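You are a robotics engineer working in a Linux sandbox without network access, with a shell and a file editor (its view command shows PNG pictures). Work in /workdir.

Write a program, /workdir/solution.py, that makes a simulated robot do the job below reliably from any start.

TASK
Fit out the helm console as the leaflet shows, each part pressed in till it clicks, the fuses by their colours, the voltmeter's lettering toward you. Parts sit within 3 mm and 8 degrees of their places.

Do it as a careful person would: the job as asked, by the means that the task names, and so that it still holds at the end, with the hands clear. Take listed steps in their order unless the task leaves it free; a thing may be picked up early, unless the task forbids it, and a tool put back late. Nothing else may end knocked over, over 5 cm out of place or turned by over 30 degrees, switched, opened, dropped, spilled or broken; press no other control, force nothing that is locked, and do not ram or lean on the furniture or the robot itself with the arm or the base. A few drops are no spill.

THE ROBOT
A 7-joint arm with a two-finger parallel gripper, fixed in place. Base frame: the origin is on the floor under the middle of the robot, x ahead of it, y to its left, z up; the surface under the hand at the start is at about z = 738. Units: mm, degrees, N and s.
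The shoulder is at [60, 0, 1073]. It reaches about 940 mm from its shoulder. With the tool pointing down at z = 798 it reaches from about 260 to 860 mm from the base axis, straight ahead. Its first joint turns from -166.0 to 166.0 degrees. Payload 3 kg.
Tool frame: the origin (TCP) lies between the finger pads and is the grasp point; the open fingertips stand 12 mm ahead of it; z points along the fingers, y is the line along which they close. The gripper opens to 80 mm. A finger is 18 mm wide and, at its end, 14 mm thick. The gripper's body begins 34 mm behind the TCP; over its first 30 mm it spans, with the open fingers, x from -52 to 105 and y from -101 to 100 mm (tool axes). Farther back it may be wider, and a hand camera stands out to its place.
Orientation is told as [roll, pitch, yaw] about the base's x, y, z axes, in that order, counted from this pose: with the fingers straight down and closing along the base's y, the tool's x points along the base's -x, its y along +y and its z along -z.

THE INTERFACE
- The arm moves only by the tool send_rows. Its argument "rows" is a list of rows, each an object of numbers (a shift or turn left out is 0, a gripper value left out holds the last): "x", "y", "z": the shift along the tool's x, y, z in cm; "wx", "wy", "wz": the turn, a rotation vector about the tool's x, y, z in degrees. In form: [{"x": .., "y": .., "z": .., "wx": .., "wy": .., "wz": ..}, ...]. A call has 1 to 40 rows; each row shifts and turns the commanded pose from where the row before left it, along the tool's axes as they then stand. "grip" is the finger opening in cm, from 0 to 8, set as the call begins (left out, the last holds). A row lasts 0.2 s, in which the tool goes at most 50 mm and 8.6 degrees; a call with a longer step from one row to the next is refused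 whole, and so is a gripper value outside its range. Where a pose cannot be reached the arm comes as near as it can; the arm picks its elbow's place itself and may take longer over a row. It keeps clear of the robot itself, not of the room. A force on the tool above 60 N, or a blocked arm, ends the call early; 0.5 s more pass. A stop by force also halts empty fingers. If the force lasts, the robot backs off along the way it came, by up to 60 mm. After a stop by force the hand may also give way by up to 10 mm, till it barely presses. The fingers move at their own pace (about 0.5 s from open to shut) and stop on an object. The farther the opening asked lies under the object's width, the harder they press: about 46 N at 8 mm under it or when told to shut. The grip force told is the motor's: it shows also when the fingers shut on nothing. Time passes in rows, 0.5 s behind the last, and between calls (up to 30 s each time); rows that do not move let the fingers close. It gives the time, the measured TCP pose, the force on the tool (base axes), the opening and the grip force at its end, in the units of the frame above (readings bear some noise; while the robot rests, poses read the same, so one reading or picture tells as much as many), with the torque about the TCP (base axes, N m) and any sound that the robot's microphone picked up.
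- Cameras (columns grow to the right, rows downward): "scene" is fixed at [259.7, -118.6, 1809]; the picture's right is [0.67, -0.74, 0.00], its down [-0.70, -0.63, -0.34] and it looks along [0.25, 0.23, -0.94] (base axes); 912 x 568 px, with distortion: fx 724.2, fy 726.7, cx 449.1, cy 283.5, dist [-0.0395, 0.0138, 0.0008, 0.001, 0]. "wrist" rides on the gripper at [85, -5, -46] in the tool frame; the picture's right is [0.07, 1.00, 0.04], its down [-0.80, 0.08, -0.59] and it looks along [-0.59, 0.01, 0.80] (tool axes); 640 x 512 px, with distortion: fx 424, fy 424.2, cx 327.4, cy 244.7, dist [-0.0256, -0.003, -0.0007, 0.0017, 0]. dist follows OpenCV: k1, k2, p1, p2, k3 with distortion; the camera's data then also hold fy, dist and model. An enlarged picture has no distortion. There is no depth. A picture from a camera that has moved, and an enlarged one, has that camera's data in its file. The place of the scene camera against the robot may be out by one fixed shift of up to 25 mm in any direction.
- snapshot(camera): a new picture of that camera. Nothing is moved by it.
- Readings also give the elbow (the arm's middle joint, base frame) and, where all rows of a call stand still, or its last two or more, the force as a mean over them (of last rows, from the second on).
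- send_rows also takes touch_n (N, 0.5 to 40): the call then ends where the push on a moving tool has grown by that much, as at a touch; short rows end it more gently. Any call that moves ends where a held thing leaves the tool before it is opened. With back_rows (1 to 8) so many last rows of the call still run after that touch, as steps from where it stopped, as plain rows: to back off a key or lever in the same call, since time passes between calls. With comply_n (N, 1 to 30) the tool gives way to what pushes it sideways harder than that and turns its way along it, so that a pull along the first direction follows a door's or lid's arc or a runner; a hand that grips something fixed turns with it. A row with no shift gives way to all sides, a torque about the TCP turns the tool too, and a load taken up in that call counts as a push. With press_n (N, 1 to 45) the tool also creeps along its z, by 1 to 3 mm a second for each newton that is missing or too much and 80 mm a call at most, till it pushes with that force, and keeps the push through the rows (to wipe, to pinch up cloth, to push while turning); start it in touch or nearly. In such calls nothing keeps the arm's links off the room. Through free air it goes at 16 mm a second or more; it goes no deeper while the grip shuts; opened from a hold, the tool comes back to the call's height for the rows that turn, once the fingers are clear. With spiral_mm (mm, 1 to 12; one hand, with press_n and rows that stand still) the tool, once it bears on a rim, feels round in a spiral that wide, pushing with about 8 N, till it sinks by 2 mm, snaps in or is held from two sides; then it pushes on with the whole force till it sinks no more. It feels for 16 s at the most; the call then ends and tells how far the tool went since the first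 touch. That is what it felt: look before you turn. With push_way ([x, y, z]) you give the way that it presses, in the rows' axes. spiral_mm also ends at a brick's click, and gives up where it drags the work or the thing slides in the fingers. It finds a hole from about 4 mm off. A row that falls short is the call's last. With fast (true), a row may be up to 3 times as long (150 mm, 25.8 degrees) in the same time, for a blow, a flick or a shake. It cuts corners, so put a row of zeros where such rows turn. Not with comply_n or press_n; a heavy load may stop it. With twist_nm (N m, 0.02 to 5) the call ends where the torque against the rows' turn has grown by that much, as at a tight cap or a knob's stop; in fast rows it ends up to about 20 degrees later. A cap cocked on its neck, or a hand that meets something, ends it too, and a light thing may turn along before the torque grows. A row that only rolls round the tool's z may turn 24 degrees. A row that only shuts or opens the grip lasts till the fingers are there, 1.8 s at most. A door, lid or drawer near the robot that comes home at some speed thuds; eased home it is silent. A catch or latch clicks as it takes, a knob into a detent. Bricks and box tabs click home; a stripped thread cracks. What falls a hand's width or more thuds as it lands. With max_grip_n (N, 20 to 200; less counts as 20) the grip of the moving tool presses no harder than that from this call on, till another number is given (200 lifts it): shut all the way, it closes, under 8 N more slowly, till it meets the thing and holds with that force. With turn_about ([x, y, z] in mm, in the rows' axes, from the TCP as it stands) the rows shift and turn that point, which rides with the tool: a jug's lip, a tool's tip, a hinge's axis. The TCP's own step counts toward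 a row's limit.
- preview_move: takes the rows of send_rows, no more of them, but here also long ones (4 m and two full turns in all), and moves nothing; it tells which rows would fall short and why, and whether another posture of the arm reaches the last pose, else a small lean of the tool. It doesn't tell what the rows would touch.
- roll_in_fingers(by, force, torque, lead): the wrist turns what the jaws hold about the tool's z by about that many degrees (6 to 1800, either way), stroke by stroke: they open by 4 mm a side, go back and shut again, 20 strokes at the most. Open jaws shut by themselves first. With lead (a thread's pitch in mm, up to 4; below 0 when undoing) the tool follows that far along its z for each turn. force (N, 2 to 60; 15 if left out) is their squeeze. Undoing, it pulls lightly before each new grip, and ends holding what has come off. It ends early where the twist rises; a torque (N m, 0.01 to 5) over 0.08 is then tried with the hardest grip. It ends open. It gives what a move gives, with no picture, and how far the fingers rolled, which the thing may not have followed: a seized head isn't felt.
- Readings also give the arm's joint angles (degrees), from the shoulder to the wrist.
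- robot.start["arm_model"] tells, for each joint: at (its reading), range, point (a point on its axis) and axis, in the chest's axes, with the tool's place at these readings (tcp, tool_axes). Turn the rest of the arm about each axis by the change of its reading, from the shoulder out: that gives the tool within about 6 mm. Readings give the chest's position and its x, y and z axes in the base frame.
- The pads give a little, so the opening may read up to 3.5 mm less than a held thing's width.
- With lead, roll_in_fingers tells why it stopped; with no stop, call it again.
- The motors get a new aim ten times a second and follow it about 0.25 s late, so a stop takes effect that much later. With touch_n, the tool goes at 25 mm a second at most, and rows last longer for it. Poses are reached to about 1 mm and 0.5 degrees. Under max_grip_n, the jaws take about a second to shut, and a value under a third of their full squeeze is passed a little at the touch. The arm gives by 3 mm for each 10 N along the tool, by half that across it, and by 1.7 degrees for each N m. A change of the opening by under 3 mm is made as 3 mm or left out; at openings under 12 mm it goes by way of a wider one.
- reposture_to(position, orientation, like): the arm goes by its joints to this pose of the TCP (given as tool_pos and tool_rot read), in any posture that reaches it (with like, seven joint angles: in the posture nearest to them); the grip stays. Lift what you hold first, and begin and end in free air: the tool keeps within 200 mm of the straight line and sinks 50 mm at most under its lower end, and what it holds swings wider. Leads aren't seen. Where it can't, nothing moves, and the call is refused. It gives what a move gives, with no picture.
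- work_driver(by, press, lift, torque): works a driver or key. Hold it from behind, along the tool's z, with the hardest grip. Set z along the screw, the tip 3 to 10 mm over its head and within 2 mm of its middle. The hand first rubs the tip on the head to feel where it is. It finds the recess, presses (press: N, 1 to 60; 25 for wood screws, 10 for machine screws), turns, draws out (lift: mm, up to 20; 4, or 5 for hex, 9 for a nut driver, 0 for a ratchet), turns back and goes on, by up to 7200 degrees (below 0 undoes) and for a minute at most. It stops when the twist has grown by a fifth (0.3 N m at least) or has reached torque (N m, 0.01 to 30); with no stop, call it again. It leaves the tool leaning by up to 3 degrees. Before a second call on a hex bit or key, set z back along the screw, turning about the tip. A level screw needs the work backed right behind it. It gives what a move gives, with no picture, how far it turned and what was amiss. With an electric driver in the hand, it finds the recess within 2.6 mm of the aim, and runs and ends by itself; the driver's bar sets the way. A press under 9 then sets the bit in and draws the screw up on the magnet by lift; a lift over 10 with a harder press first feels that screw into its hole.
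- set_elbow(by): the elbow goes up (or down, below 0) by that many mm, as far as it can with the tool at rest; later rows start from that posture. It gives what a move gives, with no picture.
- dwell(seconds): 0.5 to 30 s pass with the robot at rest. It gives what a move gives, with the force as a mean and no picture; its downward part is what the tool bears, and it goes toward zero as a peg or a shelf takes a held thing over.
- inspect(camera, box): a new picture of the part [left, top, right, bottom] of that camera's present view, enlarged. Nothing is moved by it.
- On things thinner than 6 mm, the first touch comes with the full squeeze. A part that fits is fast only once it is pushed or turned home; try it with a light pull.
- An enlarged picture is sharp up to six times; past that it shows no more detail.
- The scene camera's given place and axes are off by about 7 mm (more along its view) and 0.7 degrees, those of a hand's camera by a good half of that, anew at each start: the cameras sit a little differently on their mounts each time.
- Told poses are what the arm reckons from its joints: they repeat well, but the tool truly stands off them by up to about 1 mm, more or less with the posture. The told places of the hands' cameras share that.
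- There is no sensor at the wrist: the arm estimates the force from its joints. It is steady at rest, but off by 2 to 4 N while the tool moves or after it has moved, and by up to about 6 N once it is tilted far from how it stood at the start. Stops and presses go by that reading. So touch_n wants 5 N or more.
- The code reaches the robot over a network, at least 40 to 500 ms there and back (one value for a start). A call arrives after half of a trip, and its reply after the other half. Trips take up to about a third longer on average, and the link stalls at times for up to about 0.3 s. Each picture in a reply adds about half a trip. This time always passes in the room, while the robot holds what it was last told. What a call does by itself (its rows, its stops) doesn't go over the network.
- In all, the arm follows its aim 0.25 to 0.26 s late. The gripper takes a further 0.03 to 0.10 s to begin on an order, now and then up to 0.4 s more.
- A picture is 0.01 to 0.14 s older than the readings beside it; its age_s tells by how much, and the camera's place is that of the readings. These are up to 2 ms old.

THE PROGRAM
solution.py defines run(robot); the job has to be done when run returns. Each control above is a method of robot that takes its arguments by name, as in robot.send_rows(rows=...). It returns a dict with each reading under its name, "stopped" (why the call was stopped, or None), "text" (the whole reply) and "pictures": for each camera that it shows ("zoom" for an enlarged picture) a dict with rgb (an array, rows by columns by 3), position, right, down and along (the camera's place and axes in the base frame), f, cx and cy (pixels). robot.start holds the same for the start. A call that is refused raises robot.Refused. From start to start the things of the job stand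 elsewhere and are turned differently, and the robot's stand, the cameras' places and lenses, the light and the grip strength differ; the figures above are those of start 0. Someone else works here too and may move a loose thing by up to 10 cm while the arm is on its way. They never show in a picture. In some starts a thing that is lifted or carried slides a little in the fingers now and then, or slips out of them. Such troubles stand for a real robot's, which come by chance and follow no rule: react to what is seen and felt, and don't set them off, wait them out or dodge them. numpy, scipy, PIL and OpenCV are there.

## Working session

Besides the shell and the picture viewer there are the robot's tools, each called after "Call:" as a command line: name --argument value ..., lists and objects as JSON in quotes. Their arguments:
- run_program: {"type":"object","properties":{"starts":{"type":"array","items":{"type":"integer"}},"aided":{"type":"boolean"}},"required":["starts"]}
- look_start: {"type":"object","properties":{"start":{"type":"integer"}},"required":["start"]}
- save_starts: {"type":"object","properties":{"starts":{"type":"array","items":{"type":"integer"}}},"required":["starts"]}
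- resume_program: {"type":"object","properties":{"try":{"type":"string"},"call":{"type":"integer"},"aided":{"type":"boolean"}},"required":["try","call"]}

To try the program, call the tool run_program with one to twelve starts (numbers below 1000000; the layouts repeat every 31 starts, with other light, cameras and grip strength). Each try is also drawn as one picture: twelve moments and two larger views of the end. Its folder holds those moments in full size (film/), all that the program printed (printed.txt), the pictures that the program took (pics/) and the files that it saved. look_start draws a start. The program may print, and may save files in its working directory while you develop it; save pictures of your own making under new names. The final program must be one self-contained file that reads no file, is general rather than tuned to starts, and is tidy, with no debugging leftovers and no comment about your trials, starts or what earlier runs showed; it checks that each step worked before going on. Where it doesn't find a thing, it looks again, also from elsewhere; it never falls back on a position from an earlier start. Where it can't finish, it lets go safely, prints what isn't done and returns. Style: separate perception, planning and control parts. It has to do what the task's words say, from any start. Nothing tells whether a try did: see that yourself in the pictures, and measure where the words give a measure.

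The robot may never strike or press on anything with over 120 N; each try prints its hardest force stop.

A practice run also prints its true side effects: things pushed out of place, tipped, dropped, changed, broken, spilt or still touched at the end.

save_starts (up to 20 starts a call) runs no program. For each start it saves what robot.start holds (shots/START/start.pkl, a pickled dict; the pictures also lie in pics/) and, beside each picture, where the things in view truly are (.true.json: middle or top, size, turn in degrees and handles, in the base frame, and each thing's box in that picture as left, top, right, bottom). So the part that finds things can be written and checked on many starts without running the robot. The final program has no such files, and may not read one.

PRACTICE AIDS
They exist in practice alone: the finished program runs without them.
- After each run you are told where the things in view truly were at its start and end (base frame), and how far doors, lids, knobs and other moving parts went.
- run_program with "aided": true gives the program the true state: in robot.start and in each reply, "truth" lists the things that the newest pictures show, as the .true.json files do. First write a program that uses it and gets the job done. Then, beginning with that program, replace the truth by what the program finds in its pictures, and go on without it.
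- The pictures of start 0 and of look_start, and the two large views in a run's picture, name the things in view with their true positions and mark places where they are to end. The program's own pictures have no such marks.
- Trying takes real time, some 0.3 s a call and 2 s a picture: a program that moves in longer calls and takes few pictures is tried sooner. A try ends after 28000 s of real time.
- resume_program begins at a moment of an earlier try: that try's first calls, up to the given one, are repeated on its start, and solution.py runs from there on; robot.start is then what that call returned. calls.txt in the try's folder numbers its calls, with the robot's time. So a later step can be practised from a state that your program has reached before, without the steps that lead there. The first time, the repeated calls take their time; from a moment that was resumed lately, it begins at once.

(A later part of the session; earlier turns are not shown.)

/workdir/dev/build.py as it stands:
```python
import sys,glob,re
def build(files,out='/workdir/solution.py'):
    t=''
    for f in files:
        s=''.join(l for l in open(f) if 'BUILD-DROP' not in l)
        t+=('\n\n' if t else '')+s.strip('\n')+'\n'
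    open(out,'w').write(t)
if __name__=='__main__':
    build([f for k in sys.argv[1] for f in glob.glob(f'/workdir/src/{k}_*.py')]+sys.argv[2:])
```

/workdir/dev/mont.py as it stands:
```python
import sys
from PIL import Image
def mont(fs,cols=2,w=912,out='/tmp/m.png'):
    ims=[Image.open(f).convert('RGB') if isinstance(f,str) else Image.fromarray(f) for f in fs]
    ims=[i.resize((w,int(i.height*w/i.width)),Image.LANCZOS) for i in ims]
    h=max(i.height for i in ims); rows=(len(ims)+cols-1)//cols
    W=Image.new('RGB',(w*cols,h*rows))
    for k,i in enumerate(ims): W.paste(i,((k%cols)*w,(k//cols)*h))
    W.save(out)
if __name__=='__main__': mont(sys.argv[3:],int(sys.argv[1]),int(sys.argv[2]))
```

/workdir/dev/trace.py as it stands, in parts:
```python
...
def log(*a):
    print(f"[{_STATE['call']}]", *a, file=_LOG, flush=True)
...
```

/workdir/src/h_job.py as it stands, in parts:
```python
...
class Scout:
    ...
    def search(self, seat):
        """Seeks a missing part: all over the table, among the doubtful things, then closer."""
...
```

Call:
resume_program --try "049_start265" --call 133

```text
start 265: the program ran to its end; ended at 485 s after 118 calls; force stops 0; side effects: none; picture: runs/050_start265/film.png
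truly, at the start (base frame, mm): lamp rocker middle [398.0, 303.0, 750.0], turned -148.0 degrees; lamp rocker middle [421.0, 391.0, 750.0], turned 142.0 degrees; lamp rocker middle [623.0, 250.0, 750.0], turned -139.0 degrees; horn rocker middle [406.0, 115.0, 750.0], turned 176.0 degrees; voltmeter middle [698.0, 357.0, 752.0], turned 19.0 degrees; power outlet barrel middle [650.0, 440.0, 757.0], turned 127.0 degrees; main switch grip middle [703.0, 164.0, 754.0], turned 82.0 degrees; cube relay middle [806.0, 346.0, 752.0], turned -41.0 degrees; cube relay middle [743.0, 12.0, 752.0], turned 131.0 degrees; terminal boot middle [381.0, 36.0, 748.0], turned 98.0 degrees; terminal boot middle [496.0, 440.0, 748.0], turned -73.0 degrees; blade fuse middle [610.0, -253.0, 740.0], turned -88.0 degrees; blade fuse middle [669.0, -186.0, 740.0], turned 33.0 degrees; blade fuse middle [437.0, -301.0, 740.0], turned 77.0 degrees; blade fuse middle [453.0, -157.0, 740.0], turned -34.0 degrees; blade fuse middle [713.0, -151.0, 740.0], turned -116.0 degrees
truly, at the end (base frame, mm): lamp rocker middle [398.0, 303.0, 750.0], turned -148.0 degrees; lamp rocker middle [421.0, 391.0, 750.0], turned 142.0 degrees; lamp rocker middle [623.0, 250.0, 750.0], turned -139.0 degrees; horn rocker middle [406.0, 115.0, 750.0], turned 176.0 degrees; voltmeter middle [698.0, 357.0, 752.0], turned 19.0 degrees; power outlet barrel middle [650.0, 440.0, 757.0], turned 127.0 degrees; main switch grip middle [703.0, 164.0, 754.0], turned 82.0 degrees; cube relay middle [806.0, 346.0, 752.0], turned -41.0 degrees; cube relay middle [743.0, 12.0, 752.0], turned 131.0 degrees; terminal boot middle [381.0, 36.0, 748.0], turned 98.0 degrees; terminal boot middle [496.0, 440.0, 748.0], turned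 -73.0 degrees; blade fuse middle [651.0, -252.0, 740.0], turned 40.0 degrees; blade fuse middle [669.0, -186.0, 740.0], turned 33.0 degrees; blade fuse middle [499.0, -206.0, 740.0], turned 60.0 degrees; blade fuse middle [453.0, -157.0, 740.0], turned -34.0 degrees; blade fuse middle [633.0, 22.0, 792.0], turned 91.0 degrees
green fuse: the part did not come along
green fuse True
```

Call:
resume_program --try "049_start269" --call 670

```text
start 269: the program ran to its end; ended at 1317 s after 76 calls; force stops 0; side effects: none; picture: runs/051_start269/film.png
truly, at the start (base frame, mm): lamp rocker middle [112.0, 630.0, 745.0], turned 58.0 degrees; lamp rocker middle [170.0, 710.0, 745.0], turned 41.0 degrees; lamp rocker middle [481.0, 627.0, 745.0], turned -21.0 degrees; horn rocker middle [431.0, 734.0, 745.0], turned -42.0 degrees; voltmeter middle [210.0, 636.0, 748.0], turned 15.0 degrees; power outlet barrel middle [247.0, 492.0, 753.0], turned 73.0 degrees; main switch grip middle [530.0, 177.0, 749.0], turned -93.0 degrees; cube relay middle [207.0, 557.0, 747.0], turned -46.0 degrees; cube relay middle [314.0, 613.0, 747.0], turned 126.0 degrees; terminal boot middle [498.0, 61.0, 743.0], turned -157.0 degrees; terminal boot middle [217.0, 780.0, 743.0], turned -160.0 degrees; blade fuse middle [646.0, 56.0, 736.0], turned 83.0 degrees; blade fuse middle [710.0, 345.0, 736.0], turned -44.0 degrees; blade fuse middle [764.0, 281.0, 736.0], turned -151.0 degrees; blade fuse middle [666.0, 280.0, 748.0], turned 131.0 degrees; blade fuse middle [475.0, 143.0, 736.0], turned 64.0 degrees
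truly, at the end (base frame, mm): lamp rocker middle [112.0, 630.0, 745.0], turned 58.0 degrees; lamp rocker middle [170.0, 710.0, 745.0], turned 41.0 degrees; lamp rocker middle [481.0, 627.0, 745.0], turned -21.0 degrees; horn rocker middle [431.0, 734.0, 745.0], turned -42.0 degrees; voltmeter middle [405.0, 479.0, 770.0], turned -51.0 degrees; power outlet barrel middle [247.0, 492.0, 753.0], turned 73.0 degrees; main switch grip middle [450.0, 416.0, 792.0], turned -51.0 degrees; cube relay middle [575.0, 362.0, 792.0], turned -51.0 degrees; cube relay middle [542.0, 402.0, 792.0], turned -51.0 degrees; terminal boot middle [498.0, 61.0, 743.0], turned -157.0 degrees; terminal boot middle [217.0, 780.0, 743.0], turned -160.0 degrees; blade fuse middle [445.0, 522.0, 788.0], turned -51.0 degrees; blade fuse middle [460.0, 504.0, 788.0], turned -51.0 degrees; blade fuse middle [475.0, 485.0, 788.0], turned -51.0 degrees; blade fuse middle [490.0, 467.0, 788.0], turned -51.0 degrees; blade fuse middle [505.0, 448.0, 788.0], turned -51.0 degrees
black voltmeter True
```

```bash
cd /workdir; grep -B13 "SETBACK the grasp missed" runs/048_start267/log.txt | cut -c1-150 | tr -s ' '; echo; grep -m1 -B6 "SETBACK the grasp missed" runs/049_start262/log.txt | cut -c1-130| tr -s ' '; grep -h "60 N\|force on the tool" runs/049*/log.txt | cut -c1-170 | tr -s ' '; python3 dev/mont.py 8 220 $(ls runs/047_start267/pics/*.png | sort -t/ -k4 -n | tail -36 | grep zoom | tail -24)
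```

```text
[863] SEAT black rocker True
[863] PLAN red rocker [-275.7 152. -30.3] up [ 1. -0. 0.1] (True, 'w', 43, 'lean', 34, 50, 'cost', array([1.5, 0.1, 2. , 3.5]), 'proud', 0.0) 2.
[863] BEGIN take
[864] send {'grip': 5.46} [314.8 394.1 860.5] F [-1.3 0.4 -0.4] gap 54.3 
[865] repo [247.1 715.4 816.4] F [-3.3 1.9 0. ] gap 54.3 
[867] CONFIRM rocker True [2.5 0.7 0. 0. 0. 1. ]
[868] send {'grip': 5.46} [247.1 715.4 816.6] F [-3.3 1.9 -0.1] gap 54.3 
[869] send {'touch_n': 8} [260.3 719. 778.2] F [-3.4 1.2 -1. ] gap 54.3 
[870] send {'touch_n': 7} [267.7 722.1 754.3] F [-2.6 0.7 -0.5] gap 54.3 
[871] CONFIRM rocker True [-2. -0.9 0. -0. 0. -1.2]
[872] send {'grip': 0.0} [267.5 722.2 754.4] F [-2.6 0.7 -0.3] gap 45.1 
[873] send {'grip': 5.46} [267.5 722.2 754.4] F [-2.5 0.7 -0.4] gap 55.0 
[874] send [250.6 714.4 816.4] F [-2.4 1.1 0.1] gap 55.0 
[874] SETBACK the grasp missed

[1020] send {'touch_n': 8} [250. 739.6 775.6] F [2.1 1.8 3.1] gap 50.2 
[1021] send {'touch_n': 7} [249.8 747.2 751.5] F [ 1.3 -0.4 2.6] gap 50.2 
[1022] CONFIRM rocker True [ 0.1 -1.3 0. -0. -0. 0.6]
[1023] send {'grip': 0.0} [249.5 747.1 751.4] F [ 1.7 -0.4 1.8] gap 47.4 
[1024] send {'grip': 5.02} [249.5 747.1 751.4] F [ 1.7 -0.2 1.7] gap 50.6 
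[1025] send [250.6 727.6 813.9] F [2.5 1.6 0.9] gap 50.6 
[1025] SETBACK the grasp missed
[108] send [462.7 443.2 802.4] F [0.9 0.5 1.6] gap 19.2 stopped in row 3: the force on the tool passed its limit at 60 N (the readings are from after the stop) {'hea
[721] send {'grip': 3.66} [405. 478.7 794.2] F [-0.7 -1. 0.4] gap 36.2 stopped in row 1: the force on the tool passed its limit at 60 N (the readings are from afte
```

View /tmp/m.png

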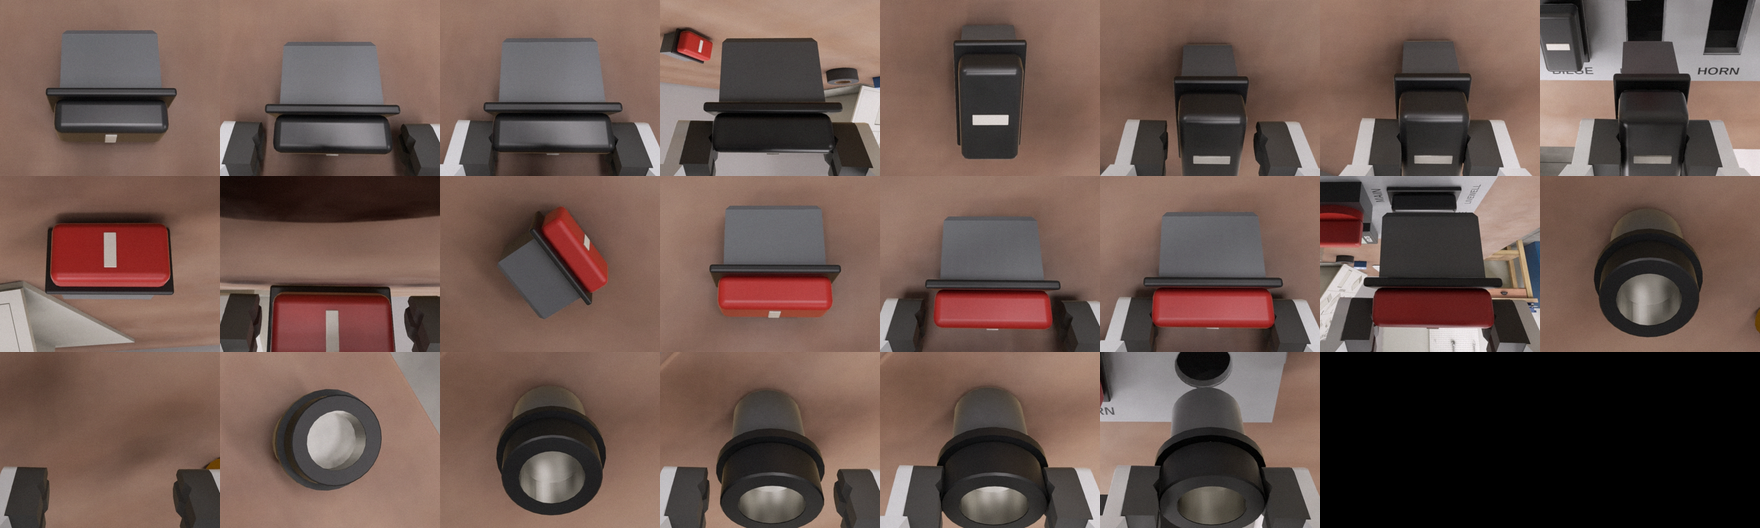

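```bash
cd /workdir; python3 - <<'E'
import glob,re
for f in sorted(glob.glob('runs/03[5-9]*/log.txt')+glob.glob('runs/04*/log.txt')):
    L=open(f).read().split('\n'); ctx=''
    for i,l in enumerate(L):
        if 'HOME' in l: ctx=re.sub(r'.*\] ','',l)[:34]
        if 'BEGIN' in l: st=l.split()[-1]
        m=re.search(r'limit at (\d+) N',l)
        if m: print(f[5:17],l.split()[0],st,ctx,m[1],'grip' if 'grip' in l else 'move','click' if 'click' in l else '', 'prevF',re.search(r'F (\[.*?\])',L[i-1])[1].replace('  ',' ') if ' F [' in L[i-1] else '')
E
grep -B9 -A2 "^\[721\] .*limit" runs/049_start269/log.txt | cut -c1-110 | tr -s ' '
```

```text
037_start188 [237] press red fuse press 60 move  prevF [ 1. -4.9 50.7]
037_start188 [276] insert yellow fuse lean 34 proud 0.0 entr 60 move  prevF [ 0.3 2.2 30.9]
037_start188 [385] drag blue fuse press 60 move  prevF 
037_start198 [442] press red fuse press 62 move  prevF [ 1.2 -5.3 54.3]
038_start203 [752] insert black boot lean 0 proud 0.0 entry  60 move  prevF [ 1.1 1.2 38.3]
038_start208 [516] press black relay press 82 move  prevF [ 2.9 3.6 32.8]
041_start220 [611] insert black voltmeter lean 0 proud 0.0 e 60 grip  prevF [ 1.5 -1.7 0.1]
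041_start221 [650] insert black voltmeter lean 10 proud 0.0  60 grip  prevF 
041_start223 [208] insert red fuse lean 34 proud 0.0 entry 7 65 move  prevF [ 3.1 -1.7 35.6]
041_start224 [669] insert black boot lean 1 proud 0.0 entry  98 move  prevF [-1.2 -0.6 30.6]
041_start225 [416] insert red fuse lean 33 proud 0.0 entry 6 60 move  prevF [-1.  2.5 28.7]
042_start227 [197] insert red fuse lean 33 proud 0.0 entry 6 165 move  prevF [ 3. -0.8 -0.5]
042_start230 [156] insert red fuse lean 0 proud 0.0 entry 6. 63 move  prevF [-1.8 -1.5 32.5]
042_start230 [298] insert blue fuse lean 1 proud 0.0 entry 6 71 move  prevF [ 2.7 1. 39.8]
044_start237 [472] set_down clear cover lean 1 proud 0.0 entry 60 move  prevF [-2.5 -0.4 0.6]
044_start238 [550] insert black voltmeter lean 0 proud 0.0 e 65 move  prevF [-1.9 1.6 23.4]
044_start239 [381] insert red fuse lean 31 proud 0.0 entry 6 60 move  prevF [ 3.1 1.2 32.5]
044_start243 [87] set_down  62 grip  prevF [-0.4 2.9 5.1]
044_start243 [236] insert red fuse lean 33 proud 0.0 entry 6 60 move  prevF [ 3.9 3.1 29.5]
044_start243 [311] insert yellow fuse lean 31 proud 0.0 entr 60 move  prevF [ 1.6 2.8 30.3]
044_start243 [397] insert blue fuse lean 31 proud 0.0 entry  66 move  prevF [ 2.1 3.1 41.2]
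049_start262 [108] insert green fuse lean 1 proud 0.0 entry  60 move  prevF [ 2.8 2.3 27.4]
049_start269 [721] insert black voltmeter lean 30 proud 1.3  60 grip  prevF [-1.5 0.7 3.1]
[712] send [405.8 478.8 794.7] F [-0.3 0.9 7.9] gap 29.1 
[713] send [405.7 478.7 794.5] F [-0.3 0.9 14.1] gap 29.1 
[714] send [405.7 478.3 793.6] F [-1.7 -0.2 18.6] gap 29.1 
[715] send [405.7 478.3 793.6] F [-3.2 -0.2 25.4] gap 29.1 
[716] send [405.6 478.2 793.6] F [ 2. 4.2 24.7] gap 29.1 
[717] send [405.6 478.2 793.5] F [-4.3 -3.3 36.9] gap 29.1 
[718] send [405.6 478.2 793.5] F [-3.4 -3.9 44.8] gap 29.1 
[719] send [405.5 478.2 793.4] F [-3.2 -2. 49.7] gap 29.1 
[720] send [405.7 478.2 793.5] F [-1.5 0.7 3.1] gap 29.1 
[721] send {'grip': 3.66} [405. 478.7 794.2] F [-0.7 -1. 0.4] gap 36.2 stopped in row 1: the force on t
[722] send [416.7 465.4 856.3] F [ 0.3 -1.2 -0.9] gap 39.2 
[723] send {'grip': 0.0} [416.6 465.6 856.6] F [ 0.5 -1.6 0.5] gap 0.0 
```

```bash
cd /workdir; python3 dev/build.py abcdefgh; md5sum solution.py; wc -l solution.py; awk 'length>100' solution.py; grep -n "open(\|pickle\|log(" solution.py | grep -v np.log; cp -r src /tmp/src_052; python3 -c "import solution"
```

```text
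164d59b58c4cb0ef8b8986db23fd36cb  solution.py
2512 solution.py
```

Call:
run_program --starts '[270,271,272,273,274,275,276,277,278,279,280,281]'

```text
start 270: the program ran to its end; ended at 1892 s after 853 calls; force stops 0; side effects: none; picture: runs/052_start270/film.png
truly, at the start (base frame, mm): lamp rocker middle [451.0, -304.0, 754.0], turned 44.0 degrees; lamp rocker middle [823.0, 436.0, 754.0], turned 38.0 degrees; lamp rocker middle [681.0, -127.0, 754.0], turned 30.0 degrees; horn rocker middle [614.0, 447.0, 754.0], turned 37.0 degrees; voltmeter middle [531.0, 367.0, 756.0], turned -26.0 degrees; power outlet barrel middle [430.0, 470.0, 762.0], turned -35.0 degrees; main switch grip middle [765.0, 481.0, 758.0], turned -96.0 degrees; cube relay middle [698.0, 302.0, 756.0], turned 173.0 degrees; cube relay middle [444.0, 115.0, 756.0], turned 75.0 degrees; terminal boot middle [585.0, 277.0, 752.0], turned 20.0 degrees; terminal boot middle [409.0, 202.0, 752.0], turned -104.0 degrees; blade fuse middle [723.0, -84.0, 744.0], turned 151.0 degrees; blade fuse middle [431.0, -93.0, 744.0], turned 82.0 degrees; blade fuse middle [413.0, -223.0, 744.0], turned -34.0 degrees; blade fuse middle [425.0, -27.0, 744.0], turned 178.0 degrees; blade fuse middle [387.0, -81.0, 744.0], turned 51.0 degrees
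truly, at the end (base frame, mm): lamp rocker middle [530.0, 163.0, 778.0], turned 91.0 degrees; lamp rocker middle [530.0, 115.0, 778.0], turned 90.0 degrees; lamp rocker middle [529.0, 210.0, 778.0], turned 91.0 degrees; horn rocker middle [530.0, 68.0, 778.0], turned -89.0 degrees; voltmeter middle [591.0, 197.0, 779.0], turned -90.0 degrees; power outlet barrel middle [531.0, 2.0, 776.0], turned 148.0 degrees; main switch grip middle [587.0, 117.0, 801.0], turned 91.0 degrees; cube relay middle [654.0, -7.0, 802.0], turned -90.0 degrees; cube relay middle [653.0, 45.0, 802.0], turned -90.0 degrees; terminal boot middle [592.0, 45.0, 802.0], turned 110.0 degrees; terminal boot middle [593.0, -8.0, 802.0], turned 75.0 degrees; blade fuse middle [651.0, 206.0, 798.0], turned -90.0 degrees; blade fuse middle [651.0, 181.0, 798.0], turned -89.0 degrees; blade fuse middle [652.0, 157.0, 798.0], turned -89.0 degrees; blade fuse middle [652.0, 132.0, 798.0], turned -90.0 degrees; blade fuse middle [652.0, 108.0, 798.0], turned -89.0 degrees
All parts are pressed home.

start 271: the program ran to its end; ended at 1604 s after 962 calls; force stops 0; side effects: none; picture: runs/052_start271/film.png
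truly, at the start (base frame, mm): lamp rocker middle [330.0, 584.0, 757.0], turned 32.0 degrees; lamp rocker middle [306.0, 335.0, 757.0], turned -156.0 degrees; lamp rocker middle [132.0, 562.0, 757.0], turned -42.0 degrees; horn rocker middle [769.0, 296.0, 757.0], turned -179.0 degrees; voltmeter middle [390.0, 614.0, 760.0], turned -43.0 degrees; power outlet barrel middle [654.0, 419.0, 765.0], turned 162.0 degrees; main switch grip middle [401.0, 233.0, 761.0], turned 7.0 degrees; cube relay middle [539.0, 536.0, 759.0], turned -90.0 degrees; cube relay middle [349.0, 290.0, 759.0], turned 101.0 degrees; terminal boot middle [350.0, 403.0, 755.0], turned -93.0 degrees; terminal boot middle [401.0, 489.0, 755.0], turned -119.0 degrees; blade fuse middle [666.0, -1.0, 748.0], turned 55.0 degrees; blade fuse middle [697.0, 231.0, 748.0], turned -130.0 degrees; blade fuse middle [839.0, 6.0, 748.0], turned -6.0 degrees; blade fuse middle [671.0, 194.0, 748.0], turned 70.0 degrees; blade fuse middle [828.0, 194.0, 748.0], turned 15.0 degrees
truly, at the end (base frame, mm): lamp rocker middle [484.0, 322.0, 781.0], turned 138.0 degrees; lamp rocker middle [449.0, 352.0, 781.0], turned 138.0 degrees; lamp rocker middle [518.0, 292.0, 781.0], turned -42.0 degrees; horn rocker middle [552.0, 261.0, 781.0], turned -42.0 degrees; voltmeter middle [499.0, 389.0, 782.0], turned -42.0 degrees; power outlet barrel middle [600.0, 219.0, 779.0], turned 62.0 degrees; main switch grip middle [554.0, 333.0, 803.0], turned -41.0 degrees; cube relay middle [687.0, 300.0, 804.0], turned -41.0 degrees; cube relay middle [648.0, 335.0, 804.0], turned -42.0 degrees; terminal boot middle [609.0, 291.0, 804.0], turned -170.0 degrees; terminal boot middle [648.0, 256.0, 804.0], turned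 169.0 degrees; blade fuse middle [585.0, 390.0, 800.0], turned -41.0 degrees; blade fuse middle [549.0, 422.0, 800.0], turned -42.0 degrees; blade fuse middle [567.0, 406.0, 800.0], turned -41.0 degrees; blade fuse middle [531.0, 438.0, 800.0], turned -41.0 degrees; blade fuse middle [603.0, 374.0, 800.0], turned -41.0 degrees
All parts are pressed home.

start 272: the program ran to its end; ended at 1451 s after 803 calls; force stops 0; side effects: none; picture: runs/052_start272/film.png
truly, at the start (base frame, mm): lamp rocker middle [462.0, -88.0, 756.0], turned 172.0 degrees; lamp rocker middle [771.0, -50.0, 756.0], turned -88.0 degrees; lamp rocker middle [561.0, 264.0, 756.0], turned -176.0 degrees; horn rocker middle [497.0, 210.0, 756.0], turned -135.0 degrees; voltmeter middle [672.0, 78.0, 758.0], turned -161.0 degrees; power outlet barrel middle [861.0, 157.0, 764.0], turned -90.0 degrees; main switch grip middle [742.0, 171.0, 760.0], turned 106.0 degrees; cube relay middle [505.0, -16.0, 758.0], turned -101.0 degrees; cube relay middle [615.0, 128.0, 758.0], turned -21.0 degrees; terminal boot middle [839.0, 222.0, 754.0], turned -117.0 degrees; terminal boot middle [649.0, -535.0, 754.0], turned -8.0 degrees; blade fuse middle [738.0, -380.0, 746.0], turned -141.0 degrees; blade fuse middle [543.0, -315.0, 746.0], turned 170.0 degrees; blade fuse middle [434.0, -381.0, 746.0], turned 141.0 degrees; blade fuse middle [675.0, -394.0, 746.0], turned 22.0 degrees; blade fuse middle [496.0, -340.0, 746.0], turned -24.0 degrees
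truly, at the end (base frame, mm): lamp rocker middle [584.0, -84.0, 779.0], turned 84.0 degrees; lamp rocker middle [579.0, -129.0, 779.0], turned -96.0 degrees; lamp rocker middle [589.0, -39.0, 779.0], turned 84.0 degrees; horn rocker middle [574.0, -174.0, 779.0], turned -96.0 degrees; voltmeter middle [646.0, -58.0, 780.0], turned -96.0 degrees; power outlet barrel middle [567.0, -236.0, 778.0], turned 113.0 degrees; main switch grip middle [633.0, -134.0, 801.0], turned -96.0 degrees; cube relay middle [682.0, -259.0, 802.0], turned -96.0 degrees; cube relay middle [688.0, -209.0, 802.0], turned -96.0 degrees; terminal boot middle [630.0, -202.0, 802.0], turned 84.0 degrees; terminal boot middle [625.0, -253.0, 802.0], turned -102.0 degrees; blade fuse middle [704.0, -56.0, 798.0], turned -96.0 degrees; blade fuse middle [701.0, -80.0, 798.0], turned -97.0 degrees; blade fuse middle [699.0, -103.0, 798.0], turned -96.0 degrees; blade fuse middle [696.0, -127.0, 798.0], turned -96.0 degrees; blade fuse middle [694.0, -150.0, 798.0], turned -96.0 degrees
All parts are pressed home.

start 273: the program ran to its end; ended at 1791 s after 930 calls; force stops 0; side effects: none; picture: runs/052_start273/film.png
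truly, at the start (base frame, mm): lamp rocker middle [801.0, 203.0, 747.0], turned -103.0 degrees; lamp rocker middle [506.0, 344.0, 747.0], turned -93.0 degrees; lamp rocker middle [423.0, -147.0, 747.0], turned 29.0 degrees; horn rocker middle [560.0, 225.0, 747.0], turned 28.0 degrees; voltmeter middle [659.0, 233.0, 750.0], turned 83.0 degrees; power outlet barrel middle [765.0, 294.0, 755.0], turned -144.0 degrees; main switch grip middle [529.0, 117.0, 751.0], turned 164.0 degrees; cube relay middle [485.0, 38.0, 749.0], turned -174.0 degrees; cube relay middle [757.0, -110.0, 749.0], turned -31.0 degrees; terminal boot middle [692.0, 120.0, 745.0], turned 123.0 degrees; terminal boot middle [466.0, 122.0, 745.0], turned -78.0 degrees; blade fuse middle [405.0, -339.0, 737.0], turned -61.0 degrees; blade fuse middle [422.0, -235.0, 737.0], turned -23.0 degrees; blade fuse middle [494.0, -495.0, 737.0], turned 33.0 degrees; blade fuse middle [658.0, -366.0, 737.0], turned -121.0 degrees; blade fuse middle [445.0, -461.0, 737.0], turned -72.0 degrees
truly, at the end (base frame, mm): lamp rocker middle [558.0, -79.0, 772.0], turned -96.0 degrees; lamp rocker middle [563.0, -30.0, 772.0], turned 84.0 degrees; lamp rocker middle [568.0, 18.0, 772.0], turned 84.0 degrees; horn rocker middle [553.0, -127.0, 772.0], turned -96.0 degrees; voltmeter middle [629.0, -2.0, 773.0], turned -96.0 degrees; power outlet barrel middle [546.0, -194.0, 770.0], turned 0.0 degrees; main switch grip middle [615.0, -84.0, 796.0], turned -96.0 degrees; cube relay middle [675.0, -164.0, 797.0], turned -96.0 degrees; cube relay middle [669.0, -219.0, 797.0], turned -96.0 degrees; terminal boot middle [613.0, -158.0, 797.0], turned -34.0 degrees; terminal boot middle [607.0, -212.0, 797.0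], turned 69.0 degrees; blade fuse middle [684.0, -76.0, 792.0], turned -96.0 degrees; blade fuse middle [689.0, -26.0, 792.0], turned -96.0 degrees; blade fuse middle [687.0, -51.0, 792.0], turned -96.0 degrees; blade fuse middle [692.0, 0.0, 792.0], turned -96.0 degrees; blade fuse middle [681.0, -101.0, 792.0], turned -96.0 degrees
black rocker: the grasp missed
All parts are pressed home.

start 274: the program ran to its end; ended at 1552 s after 929 calls; force stops 0; side effects: none; picture: runs/052_start274/film.png
truly, at the start (base frame, mm): lamp rocker middle [453.0, 525.0, 755.0], turned -148.0 degrees; lamp rocker middle [491.0, 17.0, 755.0], turned 180.0 degrees; lamp rocker middle [711.0, 583.0, 755.0], turned -109.0 degrees; horn rocker middle [536.0, 327.0, 755.0], turned -39.0 degrees; voltmeter middle [378.0, 464.0, 757.0], turned -167.0 degrees; power outlet barrel middle [481.0, 125.0, 763.0], turned 117.0 degrees; main switch grip middle [477.0, 404.0, 759.0], turned 135.0 degrees; cube relay middle [741.0, 204.0, 757.0], turned -75.0 degrees; cube relay middle [602.0, 338.0, 757.0], turned -148.0 degrees; terminal boot middle [437.0, 313.0, 753.0], turned 74.0 degrees; terminal boot middle [610.0, 548.0, 753.0], turned 46.0 degrees; blade fuse middle [779.0, -35.0, 745.0], turned 76.0 degrees; blade fuse middle [763.0, 54.0, 745.0], turned -146.0 degrees; blade fuse middle [782.0, -167.0, 745.0], turned 150.0 degrees; blade fuse middle [520.0, -91.0, 745.0], turned -86.0 degrees; blade fuse middle [524.0, -187.0, 745.0], turned -166.0 degrees
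truly, at the end (base frame, mm): lamp rocker middle [539.0, 243.0, 779.0], turned 95.0 degrees; lamp rocker middle [544.0, 197.0, 779.0], turned 95.0 degrees; lamp rocker middle [548.0, 151.0, 779.0], turned 95.0 degrees; horn rocker middle [552.0, 105.0, 779.0], turned -85.0 degrees; voltmeter middle [601.0, 236.0, 780.0], turned -85.0 degrees; power outlet barrel middle [558.0, 40.0, 777.0], turned -58.0 degrees; main switch grip middle [603.0, 157.0, 801.0], turned -85.0 degrees; cube relay middle [674.0, 92.0, 803.0], turned -85.0 degrees; cube relay middle [678.0, 40.0, 803.0], turned -85.0 degrees; terminal boot middle [614.0, 87.0, 802.0], turned -13.0 degrees; terminal boot middle [619.0, 35.0, 802.0], turned -156.0 degrees; blade fuse middle [666.0, 177.0, 798.0], turned -85.0 degrees; blade fuse middle [661.0, 225.0, 798.0], turned -84.0 degrees; blade fuse middle [664.0, 201.0, 798.0], turned -84.0 degrees; blade fuse middle [659.0, 249.0, 798.0], turned -84.0 degrees; blade fuse middle [668.0, 153.0, 798.0], turned -83.0 degrees
All parts are pressed home.

start 275: the program ran to its end; ended at 1823 s after 969 calls; force stops 1, the hardest at 60 N; side effects: none; picture: runs/052_start275/film.png
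truly, at the start (base frame, mm): lamp rocker middle [803.0, -349.0, 746.0], turned 69.0 degrees; lamp rocker middle [600.0, -223.0, 746.0], turned -92.0 degrees; lamp rocker middle [789.0, -151.0, 746.0], turned 134.0 degrees; horn rocker middle [288.0, -384.0, 746.0], turned -137.0 degrees; voltmeter middle [583.0, -283.0, 748.0], turned 42.0 degrees; power outlet barrel middle [382.0, -279.0, 753.0], turned -121.0 degrees; main switch grip middle [727.0, -371.0, 750.0], turned -153.0 degrees; cube relay middle [772.0, -216.0, 748.0], turned 2.0 degrees; cube relay middle [704.0, -422.0, 748.0], turned 72.0 degrees; terminal boot middle [762.0, -101.0, 744.0], turned 157.0 degrees; terminal boot middle [247.0, -767.0, 744.0], turned -113.0 degrees; blade fuse middle [217.0, -598.0, 737.0], turned -50.0 degrees; blade fuse middle [413.0, -677.0, 737.0], turned -62.0 degrees; blade fuse middle [132.0, -659.0, 737.0], turned -44.0 degrees; blade fuse middle [349.0, -708.0, 737.0], turned -143.0 degrees; blade fuse middle [348.0, -643.0, 737.0], turned 32.0 degrees
truly, at the end (base frame, mm): lamp rocker middle [445.0, -399.0, 768.0], turned -140.0 degrees; lamp rocker middle [511.0, -344.0, 768.0], turned 40.0 degrees; lamp rocker middle [478.0, -371.0, 768.0], turned -140.0 degrees; horn rocker middle [412.0, -427.0, 768.0], turned -140.0 degrees; voltmeter middle [538.0, -394.0, 769.0], turned -140.0 degrees; power outlet barrel middle [367.0, -465.0, 767.0], turned 7.0 degrees; main switch grip middle [479.0, -438.0, 789.0], turned 40.0 degrees; cube relay middle [467.0, -526.0, 790.0], turned -140.0 degrees; cube relay middle [430.0, -557.0, 790.0], turned -140.0 degrees; terminal boot middle [432.0, -483.0, 790.0], turned 138.0 degrees; terminal boot middle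 [395.0, -515.0, 790.0], turned -162.0 degrees; blade fuse middle [528.0, -475.0, 786.0], turned -140.0 degrees; blade fuse middle [562.0, -446.0, 786.0], turned -140.0 degrees; blade fuse middle [545.0, -461.0, 786.0], turned -140.0 degrees; blade fuse middle [579.0, -432.0, 786.0], turned -140.0 degrees; blade fuse middle [511.0, -489.0, 786.0], turned -140.0 degrees
black relay: the part is not as it was seen
All parts are pressed home.

start 276: the program ran to its end; ended at 1682 s after 972 calls; force stops 2, the hardest at 101 N; side effects: none; picture: runs/052_start276/film.png
truly, at the start (base frame, mm): lamp rocker middle [72.0, 695.0, 755.0], turned -60.0 degrees; lamp rocker middle [482.0, 569.0, 755.0], turned 32.0 degrees; lamp rocker middle [312.0, 605.0, 755.0], turned -141.0 degrees; horn rocker middle [144.0, 618.0, 755.0], turned -137.0 degrees; voltmeter middle [442.0, 630.0, 758.0], turned 98.0 degrees; power outlet barrel middle [428.0, 182.0, 763.0], turned 170.0 degrees; main switch grip middle [225.0, 402.0, 759.0], turned 176.0 degrees; cube relay middle [220.0, 679.0, 757.0], turned 137.0 degrees; cube relay middle [74.0, 549.0, 757.0], turned 54.0 degrees; terminal boot middle [363.0, 762.0, 753.0], turned -45.0 degrees; terminal boot middle [556.0, 509.0, 753.0], turned 37.0 degrees; blade fuse middle [542.0, 225.0, 746.0], turned 41.0 degrees; blade fuse middle [626.0, 404.0, 746.0], turned 94.0 degrees; blade fuse middle [602.0, 284.0, 746.0], turned -88.0 degrees; blade fuse middle [538.0, 277.0, 746.0], turned -155.0 degrees; blade fuse middle [559.0, 118.0, 746.0], turned -87.0 degrees
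truly, at the end (base frame, mm): lamp rocker middle [387.0, 386.0, 778.0], turned 132.0 degrees; lamp rocker middle [358.0, 418.0, 778.0], turned -48.0 degrees; lamp rocker middle [330.0, 451.0, 778.0], turned 132.0 degrees; horn rocker middle [416.0, 354.0, 778.0], turned -49.0 degrees; voltmeter middle [380.0, 479.0, 779.0], turned -48.0 degrees; power outlet barrel middle [456.0, 309.0, 776.0], turned 33.0 degrees; main switch grip middle [425.0, 421.0, 799.0], turned -49.0 degrees; cube relay middle [514.0, 412.0, 800.0], turned -48.0 degrees; cube relay middle [546.0, 375.0, 800.0], turned 132.0 degrees; terminal boot middle [472.0, 375.0, 800.0], turned 124.0 degrees; terminal boot middle [505.0, 338.0, 800.0], turned 85.0 degrees; blade fuse middle [461.0, 471.0, 796.0], turned -48.0 degrees; blade fuse middle [431.0, 504.0, 796.0], turned -49.0 degrees; blade fuse middle [446.0, 488.0, 796.0], turned -48.0 degrees; blade fuse middle [417.0, 522.0, 796.0], turned -47.0 degrees; blade fuse middle [476.0, 454.0, 796.0], turned -48.0 degrees
black relay: the arm stopped on its way: the held thing left the tool; the commanded pose is now the measured one
black rocker: the part slipped out of the fingers
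All parts are pressed home.

start 277: the program ran to its end; ended at 766 s after 468 calls; force stops 1, the hardest at 220 N; side effects: none; picture: runs/052_start277/film.png
truly, at the start (base frame, mm): lamp rocker middle [421.0, 268.0, 751.0], turned 172.0 degrees; lamp rocker middle [394.0, 570.0, 751.0], turned -20.0 degrees; lamp rocker middle [475.0, 743.0, 751.0], turned 103.0 degrees; horn rocker middle [846.0, 148.0, 751.0], turned -179.0 degrees; voltmeter middle [641.0, 202.0, 753.0], turned 4.0 degrees; power outlet barrel middle [226.0, 465.0, 759.0], turned 159.0 degrees; main switch grip middle [338.0, 426.0, 755.0], turned 171.0 degrees; cube relay middle [605.0, 575.0, 753.0], turned 106.0 degrees; cube relay middle [234.0, 702.0, 753.0], turned 22.0 degrees; terminal boot middle [463.0, 645.0, 749.0], turned 175.0 degrees; terminal boot middle [394.0, 804.0, 749.0], turned -49.0 degrees; blade fuse middle [728.0, 320.0, 741.0], turned 131.0 degrees; blade fuse middle [753.0, 370.0, 741.0], turned 11.0 degrees; blade fuse middle [872.0, 306.0, 741.0], turned -116.0 degrees; blade fuse middle [582.0, 178.0, 741.0], turned 96.0 degrees; blade fuse middle [722.0, 227.0, 754.0], turned 116.0 degrees
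truly, at the end (base frame, mm): lamp rocker middle [421.0, 268.0, 751.0], turned 172.0 degrees; lamp rocker middle [394.0, 570.0, 751.0], turned -20.0 degrees; lamp rocker middle [475.0, 743.0, 751.0], turned 103.0 degrees; horn rocker middle [846.0, 148.0, 751.0], turned -179.0 degrees; voltmeter middle [641.0, 202.0, 753.0], turned 4.0 degrees; power outlet barrel middle [226.0, 465.0, 759.0], turned 159.0 degrees; main switch grip middle [338.0, 426.0, 755.0], turned 171.0 degrees; cube relay middle [605.0, 575.0, 753.0], turned 106.0 degrees; cube relay middle [234.0, 702.0, 753.0], turned 22.0 degrees; terminal boot middle [463.0, 645.0, 749.0], turned 175.0 degrees; terminal boot middle [394.0, 804.0, 749.0], turned -49.0 degrees; blade fuse middle [513.0, 527.0, 794.0], turned -45.0 degrees; blade fuse middle [531.0, 511.0, 794.0], turned -45.0 degrees; blade fuse middle [835.0, 318.0, 741.0], turned -134.0 degrees; blade fuse middle [565.0, 477.0, 794.0], turned -45.0 degrees; blade fuse middle [582.0, 460.0, 794.0], turned -45.0 degrees
red fuse: the fingers met something
Not fitted: yellow fuse, clear cover, black relay, black relay, red switch grip, black voltmeter, red boot, black boot, black rocker, black rocker, black rocker, red rocker, black outlet

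start 278: the program ran to its end; ended at 2010 s after 967 calls; force stops 0; side effects: none; picture: runs/052_start278/film.png
truly, at the start (base frame, mm): lamp rocker middle [537.0, -116.0, 752.0], turned -79.0 degrees; lamp rocker middle [842.0, -48.0, 752.0], turned -134.0 degrees; lamp rocker middle [544.0, 123.0, 752.0], turned -158.0 degrees; horn rocker middle [853.0, -126.0, 752.0], turned 36.0 degrees; voltmeter middle [828.0, 276.0, 755.0], turned 72.0 degrees; power outlet barrel middle [718.0, -382.0, 760.0], turned -163.0 degrees; main switch grip middle [537.0, 300.0, 756.0], turned 178.0 degrees; cube relay middle [818.0, 24.0, 754.0], turned -73.0 degrees; cube relay middle [787.0, 198.0, 754.0], turned 105.0 degrees; terminal boot middle [560.0, 347.0, 750.0], turned 117.0 degrees; terminal boot middle [653.0, 262.0, 750.0], turned -79.0 degrees; blade fuse middle [732.0, -248.0, 743.0], turned 46.0 degrees; blade fuse middle [684.0, -295.0, 743.0], turned 137.0 degrees; blade fuse middle [662.0, -378.0, 743.0], turned -149.0 degrees; blade fuse middle [812.0, -213.0, 743.0], turned 69.0 degrees; blade fuse middle [563.0, -236.0, 755.0], turned 84.0 degrees
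truly, at the end (base frame, mm): lamp rocker middle [641.0, 5.0, 775.0], turned 93.0 degrees; lamp rocker middle [643.0, -40.0, 775.0], turned 93.0 degrees; lamp rocker middle [638.0, 50.0, 775.0], turned 93.0 degrees; horn rocker middle [645.0, -85.0, 775.0], turned -87.0 degrees; voltmeter middle [697.0, 40.0, 776.0], turned -87.0 degrees; power outlet barrel middle [648.0, -147.0, 774.0], turned -13.0 degrees; main switch grip middle [696.0, -36.0, 797.0], turned -87.0 degrees; cube relay middle [764.0, -152.0, 798.0], turned -87.0 degrees; cube relay middle [762.0, -102.0, 798.0], turned -87.0 degrees; terminal boot middle [705.0, -104.0, 798.0], turned 30.0 degrees; terminal boot middle [707.0, -155.0, 798.0], turned 75.0 degrees; blade fuse middle [758.0, -20.0, 794.0], turned 93.0 degrees; blade fuse middle [756.0, 27.0, 794.0], turned -88.0 degrees; blade fuse middle [757.0, 4.0, 794.0], turned -87.0 degrees; blade fuse middle [754.0, 51.0, 794.0], turned -88.0 degrees; blade fuse middle [759.0, -43.0, 794.0], turned -87.0 degrees
blue fuse: the part is not as it was seen
All parts are pressed home.

start 279: the program ran to its end; ended at 1628 s after 1000 calls; force stops 0; side effects: none; picture: runs/052_start279/film.png
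truly, at the start (base frame, mm): lamp rocker middle [387.0, 518.0, 749.0], turned 90.0 degrees; lamp rocker middle [510.0, 354.0, 749.0], turned -127.0 degrees; lamp rocker middle [591.0, 491.0, 749.0], turned -177.0 degrees; horn rocker middle [411.0, 105.0, 749.0], turned 39.0 degrees; voltmeter middle [383.0, 330.0, 751.0], turned 85.0 degrees; power outlet barrel middle [644.0, 395.0, 756.0], turned 62.0 degrees; main switch grip middle [706.0, 418.0, 753.0], turned 139.0 degrees; cube relay middle [394.0, 424.0, 751.0], turned -128.0 degrees; cube relay middle [470.0, 553.0, 751.0], turned 25.0 degrees; terminal boot middle [351.0, 109.0, 747.0], turned 36.0 degrees; terminal boot middle [496.0, 476.0, 747.0], turned 157.0 degrees; blade fuse middle [642.0, -160.0, 740.0], turned 179.0 degrees; blade fuse middle [640.0, -48.0, 740.0], turned 64.0 degrees; blade fuse middle [717.0, -207.0, 740.0], turned -55.0 degrees; blade fuse middle [594.0, -58.0, 740.0], turned 96.0 degrees; blade fuse middle [511.0, -40.0, 740.0], turned -167.0 degrees
truly, at the end (base frame, mm): lamp rocker middle [482.0, 178.0, 771.0], turned 93.0 degrees; lamp rocker middle [480.0, 222.0, 771.0], turned 93.0 degrees; lamp rocker middle [485.0, 135.0, 771.0], turned -87.0 degrees; horn rocker middle [487.0, 92.0, 771.0], turned -87.0 degrees; voltmeter middle [537.0, 213.0, 772.0], turned -87.0 degrees; power outlet barrel middle [490.0, 31.0, 770.0], turned -22.0 degrees; main switch grip middle [536.0, 139.0, 792.0], turned -87.0 degrees; cube relay middle [603.0, 27.0, 794.0], turned -87.0 degrees; cube relay middle [600.0, 76.0, 794.0], turned -87.0 degrees; terminal boot middle [545.0, 73.0, 793.0], turned 37.0 degrees; terminal boot middle [547.0, 24.0, 793.0], turned 75.0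 degrees; blade fuse middle [592.0, 223.0, 790.0], turned -87.0 degrees; blade fuse middle [593.0, 201.0, 790.0], turned -87.0 degrees; blade fuse middle [595.0, 178.0, 790.0], turned -86.0 degrees; blade fuse middle [596.0, 155.0, 790.0], turned -87.0 degrees; blade fuse middle [597.0, 133.0, 790.0], turned -87.0 degrees
green fuse: the arm stopped on its way: the held thing left the tool; the commanded pose is now the measured one
red fuse: from close by, the part is not as it was seen
black relay: the part is not as it was seen
All parts are pressed home.

start 280: the program ran to its end; ended at 1763 s after 998 calls; force stops 0; side effects: none; picture: runs/052_start280/film.png
truly, at the start (base frame, mm): lamp rocker middle [729.0, 152.0, 758.0], turned 160.0 degrees; lamp rocker middle [655.0, 73.0, 758.0], turned -46.0 degrees; lamp rocker middle [748.0, 323.0, 758.0], turned -45.0 degrees; horn rocker middle [540.0, 154.0, 758.0], turned -40.0 degrees; voltmeter middle [467.0, 275.0, 761.0], turned -173.0 degrees; power outlet barrel middle [609.0, 326.0, 766.0], turned 67.0 degrees; main switch grip middle [416.0, -332.0, 762.0], turned -88.0 degrees; cube relay middle [679.0, 169.0, 760.0], turned -86.0 degrees; cube relay middle [697.0, 271.0, 760.0], turned -125.0 degrees; terminal boot middle [699.0, -310.0, 756.0], turned 128.0 degrees; terminal boot middle [442.0, -104.0, 756.0], turned 168.0 degrees; blade fuse middle [497.0, -392.0, 748.0], turned 130.0 degrees; blade fuse middle [703.0, -375.0, 748.0], turned -91.0 degrees; blade fuse middle [415.0, -424.0, 748.0], turned 1.0 degrees; blade fuse middle [542.0, -292.0, 748.0], turned 26.0 degrees; blade fuse middle [639.0, -352.0, 748.0], turned -119.0 degrees
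truly, at the end (base frame, mm): lamp rocker middle [568.0, 14.0, 783.0], turned 84.0 degrees; lamp rocker middle [559.0, -81.0, 783.0], turned -95.0 degrees; lamp rocker middle [564.0, -34.0, 783.0], turned 85.0 degrees; horn rocker middle [555.0, -129.0, 783.0], turned -95.0 degrees; voltmeter middle [629.0, -5.0, 784.0], turned -95.0 degrees; power outlet barrel middle [548.0, -195.0, 781.0], turned -95.0 degrees; main switch grip middle [616.0, -86.0, 806.0], turned 85.0 degrees; cube relay middle [670.0, -218.0, 807.0], turned -95.0 degrees; cube relay middle [676.0, -164.0, 807.0], turned -95.0 degrees; terminal boot middle [614.0, -159.0, 807.0], turned -121.0 degrees; terminal boot middle [609.0, -213.0, 807.0], turned -47.0 degrees; blade fuse middle [691.0, -3.0, 803.0], turned -95.0 degrees; blade fuse middle [688.0, -28.0, 803.0], turned -95.0 degrees; blade fuse middle [686.0, -52.0, 802.0], turned -96.0 degrees; blade fuse middle [684.0, -77.0, 803.0], turned 84.0 degrees; blade fuse middle [682.0, -102.0, 803.0], turned -96.0 degrees
red fuse: there is no room for the hand
red fuse: there is no room for the hand
black boot: the part is not as it was seen
black outlet: the arm stopped on its way: the held thing left the tool; the commanded pose is now the measured one
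All parts are pressed home.

start 281: the program ran to its end; ended at 1733 s after 997 calls; force stops 0; side effects: none; picture: runs/052_start281/film.png
truly, at the start (base frame, mm): lamp rocker middle [325.0, 828.0, 761.0], turned -163.0 degrees; lamp rocker middle [176.0, 618.0, 761.0], turned -84.0 degrees; lamp rocker middle [18.0, 600.0, 761.0], turned -91.0 degrees; horn rocker middle [331.0, 718.0, 761.0], turned -171.0 degrees; voltmeter middle [120.0, 531.0, 763.0], turned 24.0 degrees; power outlet barrel middle [256.0, 687.0, 769.0], turned -166.0 degrees; main switch grip middle [290.0, 343.0, 765.0], turned -133.0 degrees; cube relay middle [174.0, 402.0, 763.0], turned -71.0 degrees; cube relay middle [217.0, 567.0, 763.0], turned 108.0 degrees; terminal boot middle [327.0, 225.0, 759.0], turned 173.0 degrees; terminal boot middle [399.0, 201.0, 759.0], turned 93.0 degrees; blade fuse middle [436.0, 241.0, 751.0], turned -45.0 degrees; blade fuse middle [618.0, 359.0, 751.0], turned 14.0 degrees; blade fuse middle [610.0, 87.0, 751.0], turned -78.0 degrees; blade fuse middle [529.0, 288.0, 751.0], turned 0.0 degrees; blade fuse middle [572.0, 150.0, 751.0], turned 149.0 degrees
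truly, at the end (base frame, mm): lamp rocker middle [368.0, 402.0, 786.0], turned 142.0 degrees; lamp rocker middle [330.0, 432.0, 786.0], turned 142.0 degrees; lamp rocker middle [292.0, 462.0, 786.0], turned 142.0 degrees; horn rocker middle [406.0, 372.0, 786.0], turned -38.0 degrees; voltmeter middle [342.0, 503.0, 787.0], turned -38.0 degrees; power outlet barrel middle [459.0, 330.0, 784.0], turned 155.0 degrees; main switch grip middle [403.0, 448.0, 809.0], turned 141.0 degrees; cube relay middle [503.0, 456.0, 811.0], turned -38.0 degrees; cube relay middle [546.0, 421.0, 811.0], turned -38.0 degrees; terminal boot middle [464.0, 407.0, 810.0], turned 46.0 degrees; terminal boot middle [507.0, 373.0, 810.0], turned -66.0 degrees; blade fuse middle [433.0, 510.0, 806.0], turned -39.0 degrees; blade fuse middle [394.0, 541.0, 806.0], turned -38.0 degrees; blade fuse middle [413.0, 525.0, 806.0], turned -39.0 degrees; blade fuse middle [374.0, 557.0, 806.0], turned -39.0 degrees; blade fuse middle [453.0, 494.0, 806.0], turned -39.0 degrees
blue fuse: the part is not as it was seen
All parts are pressed home.
```

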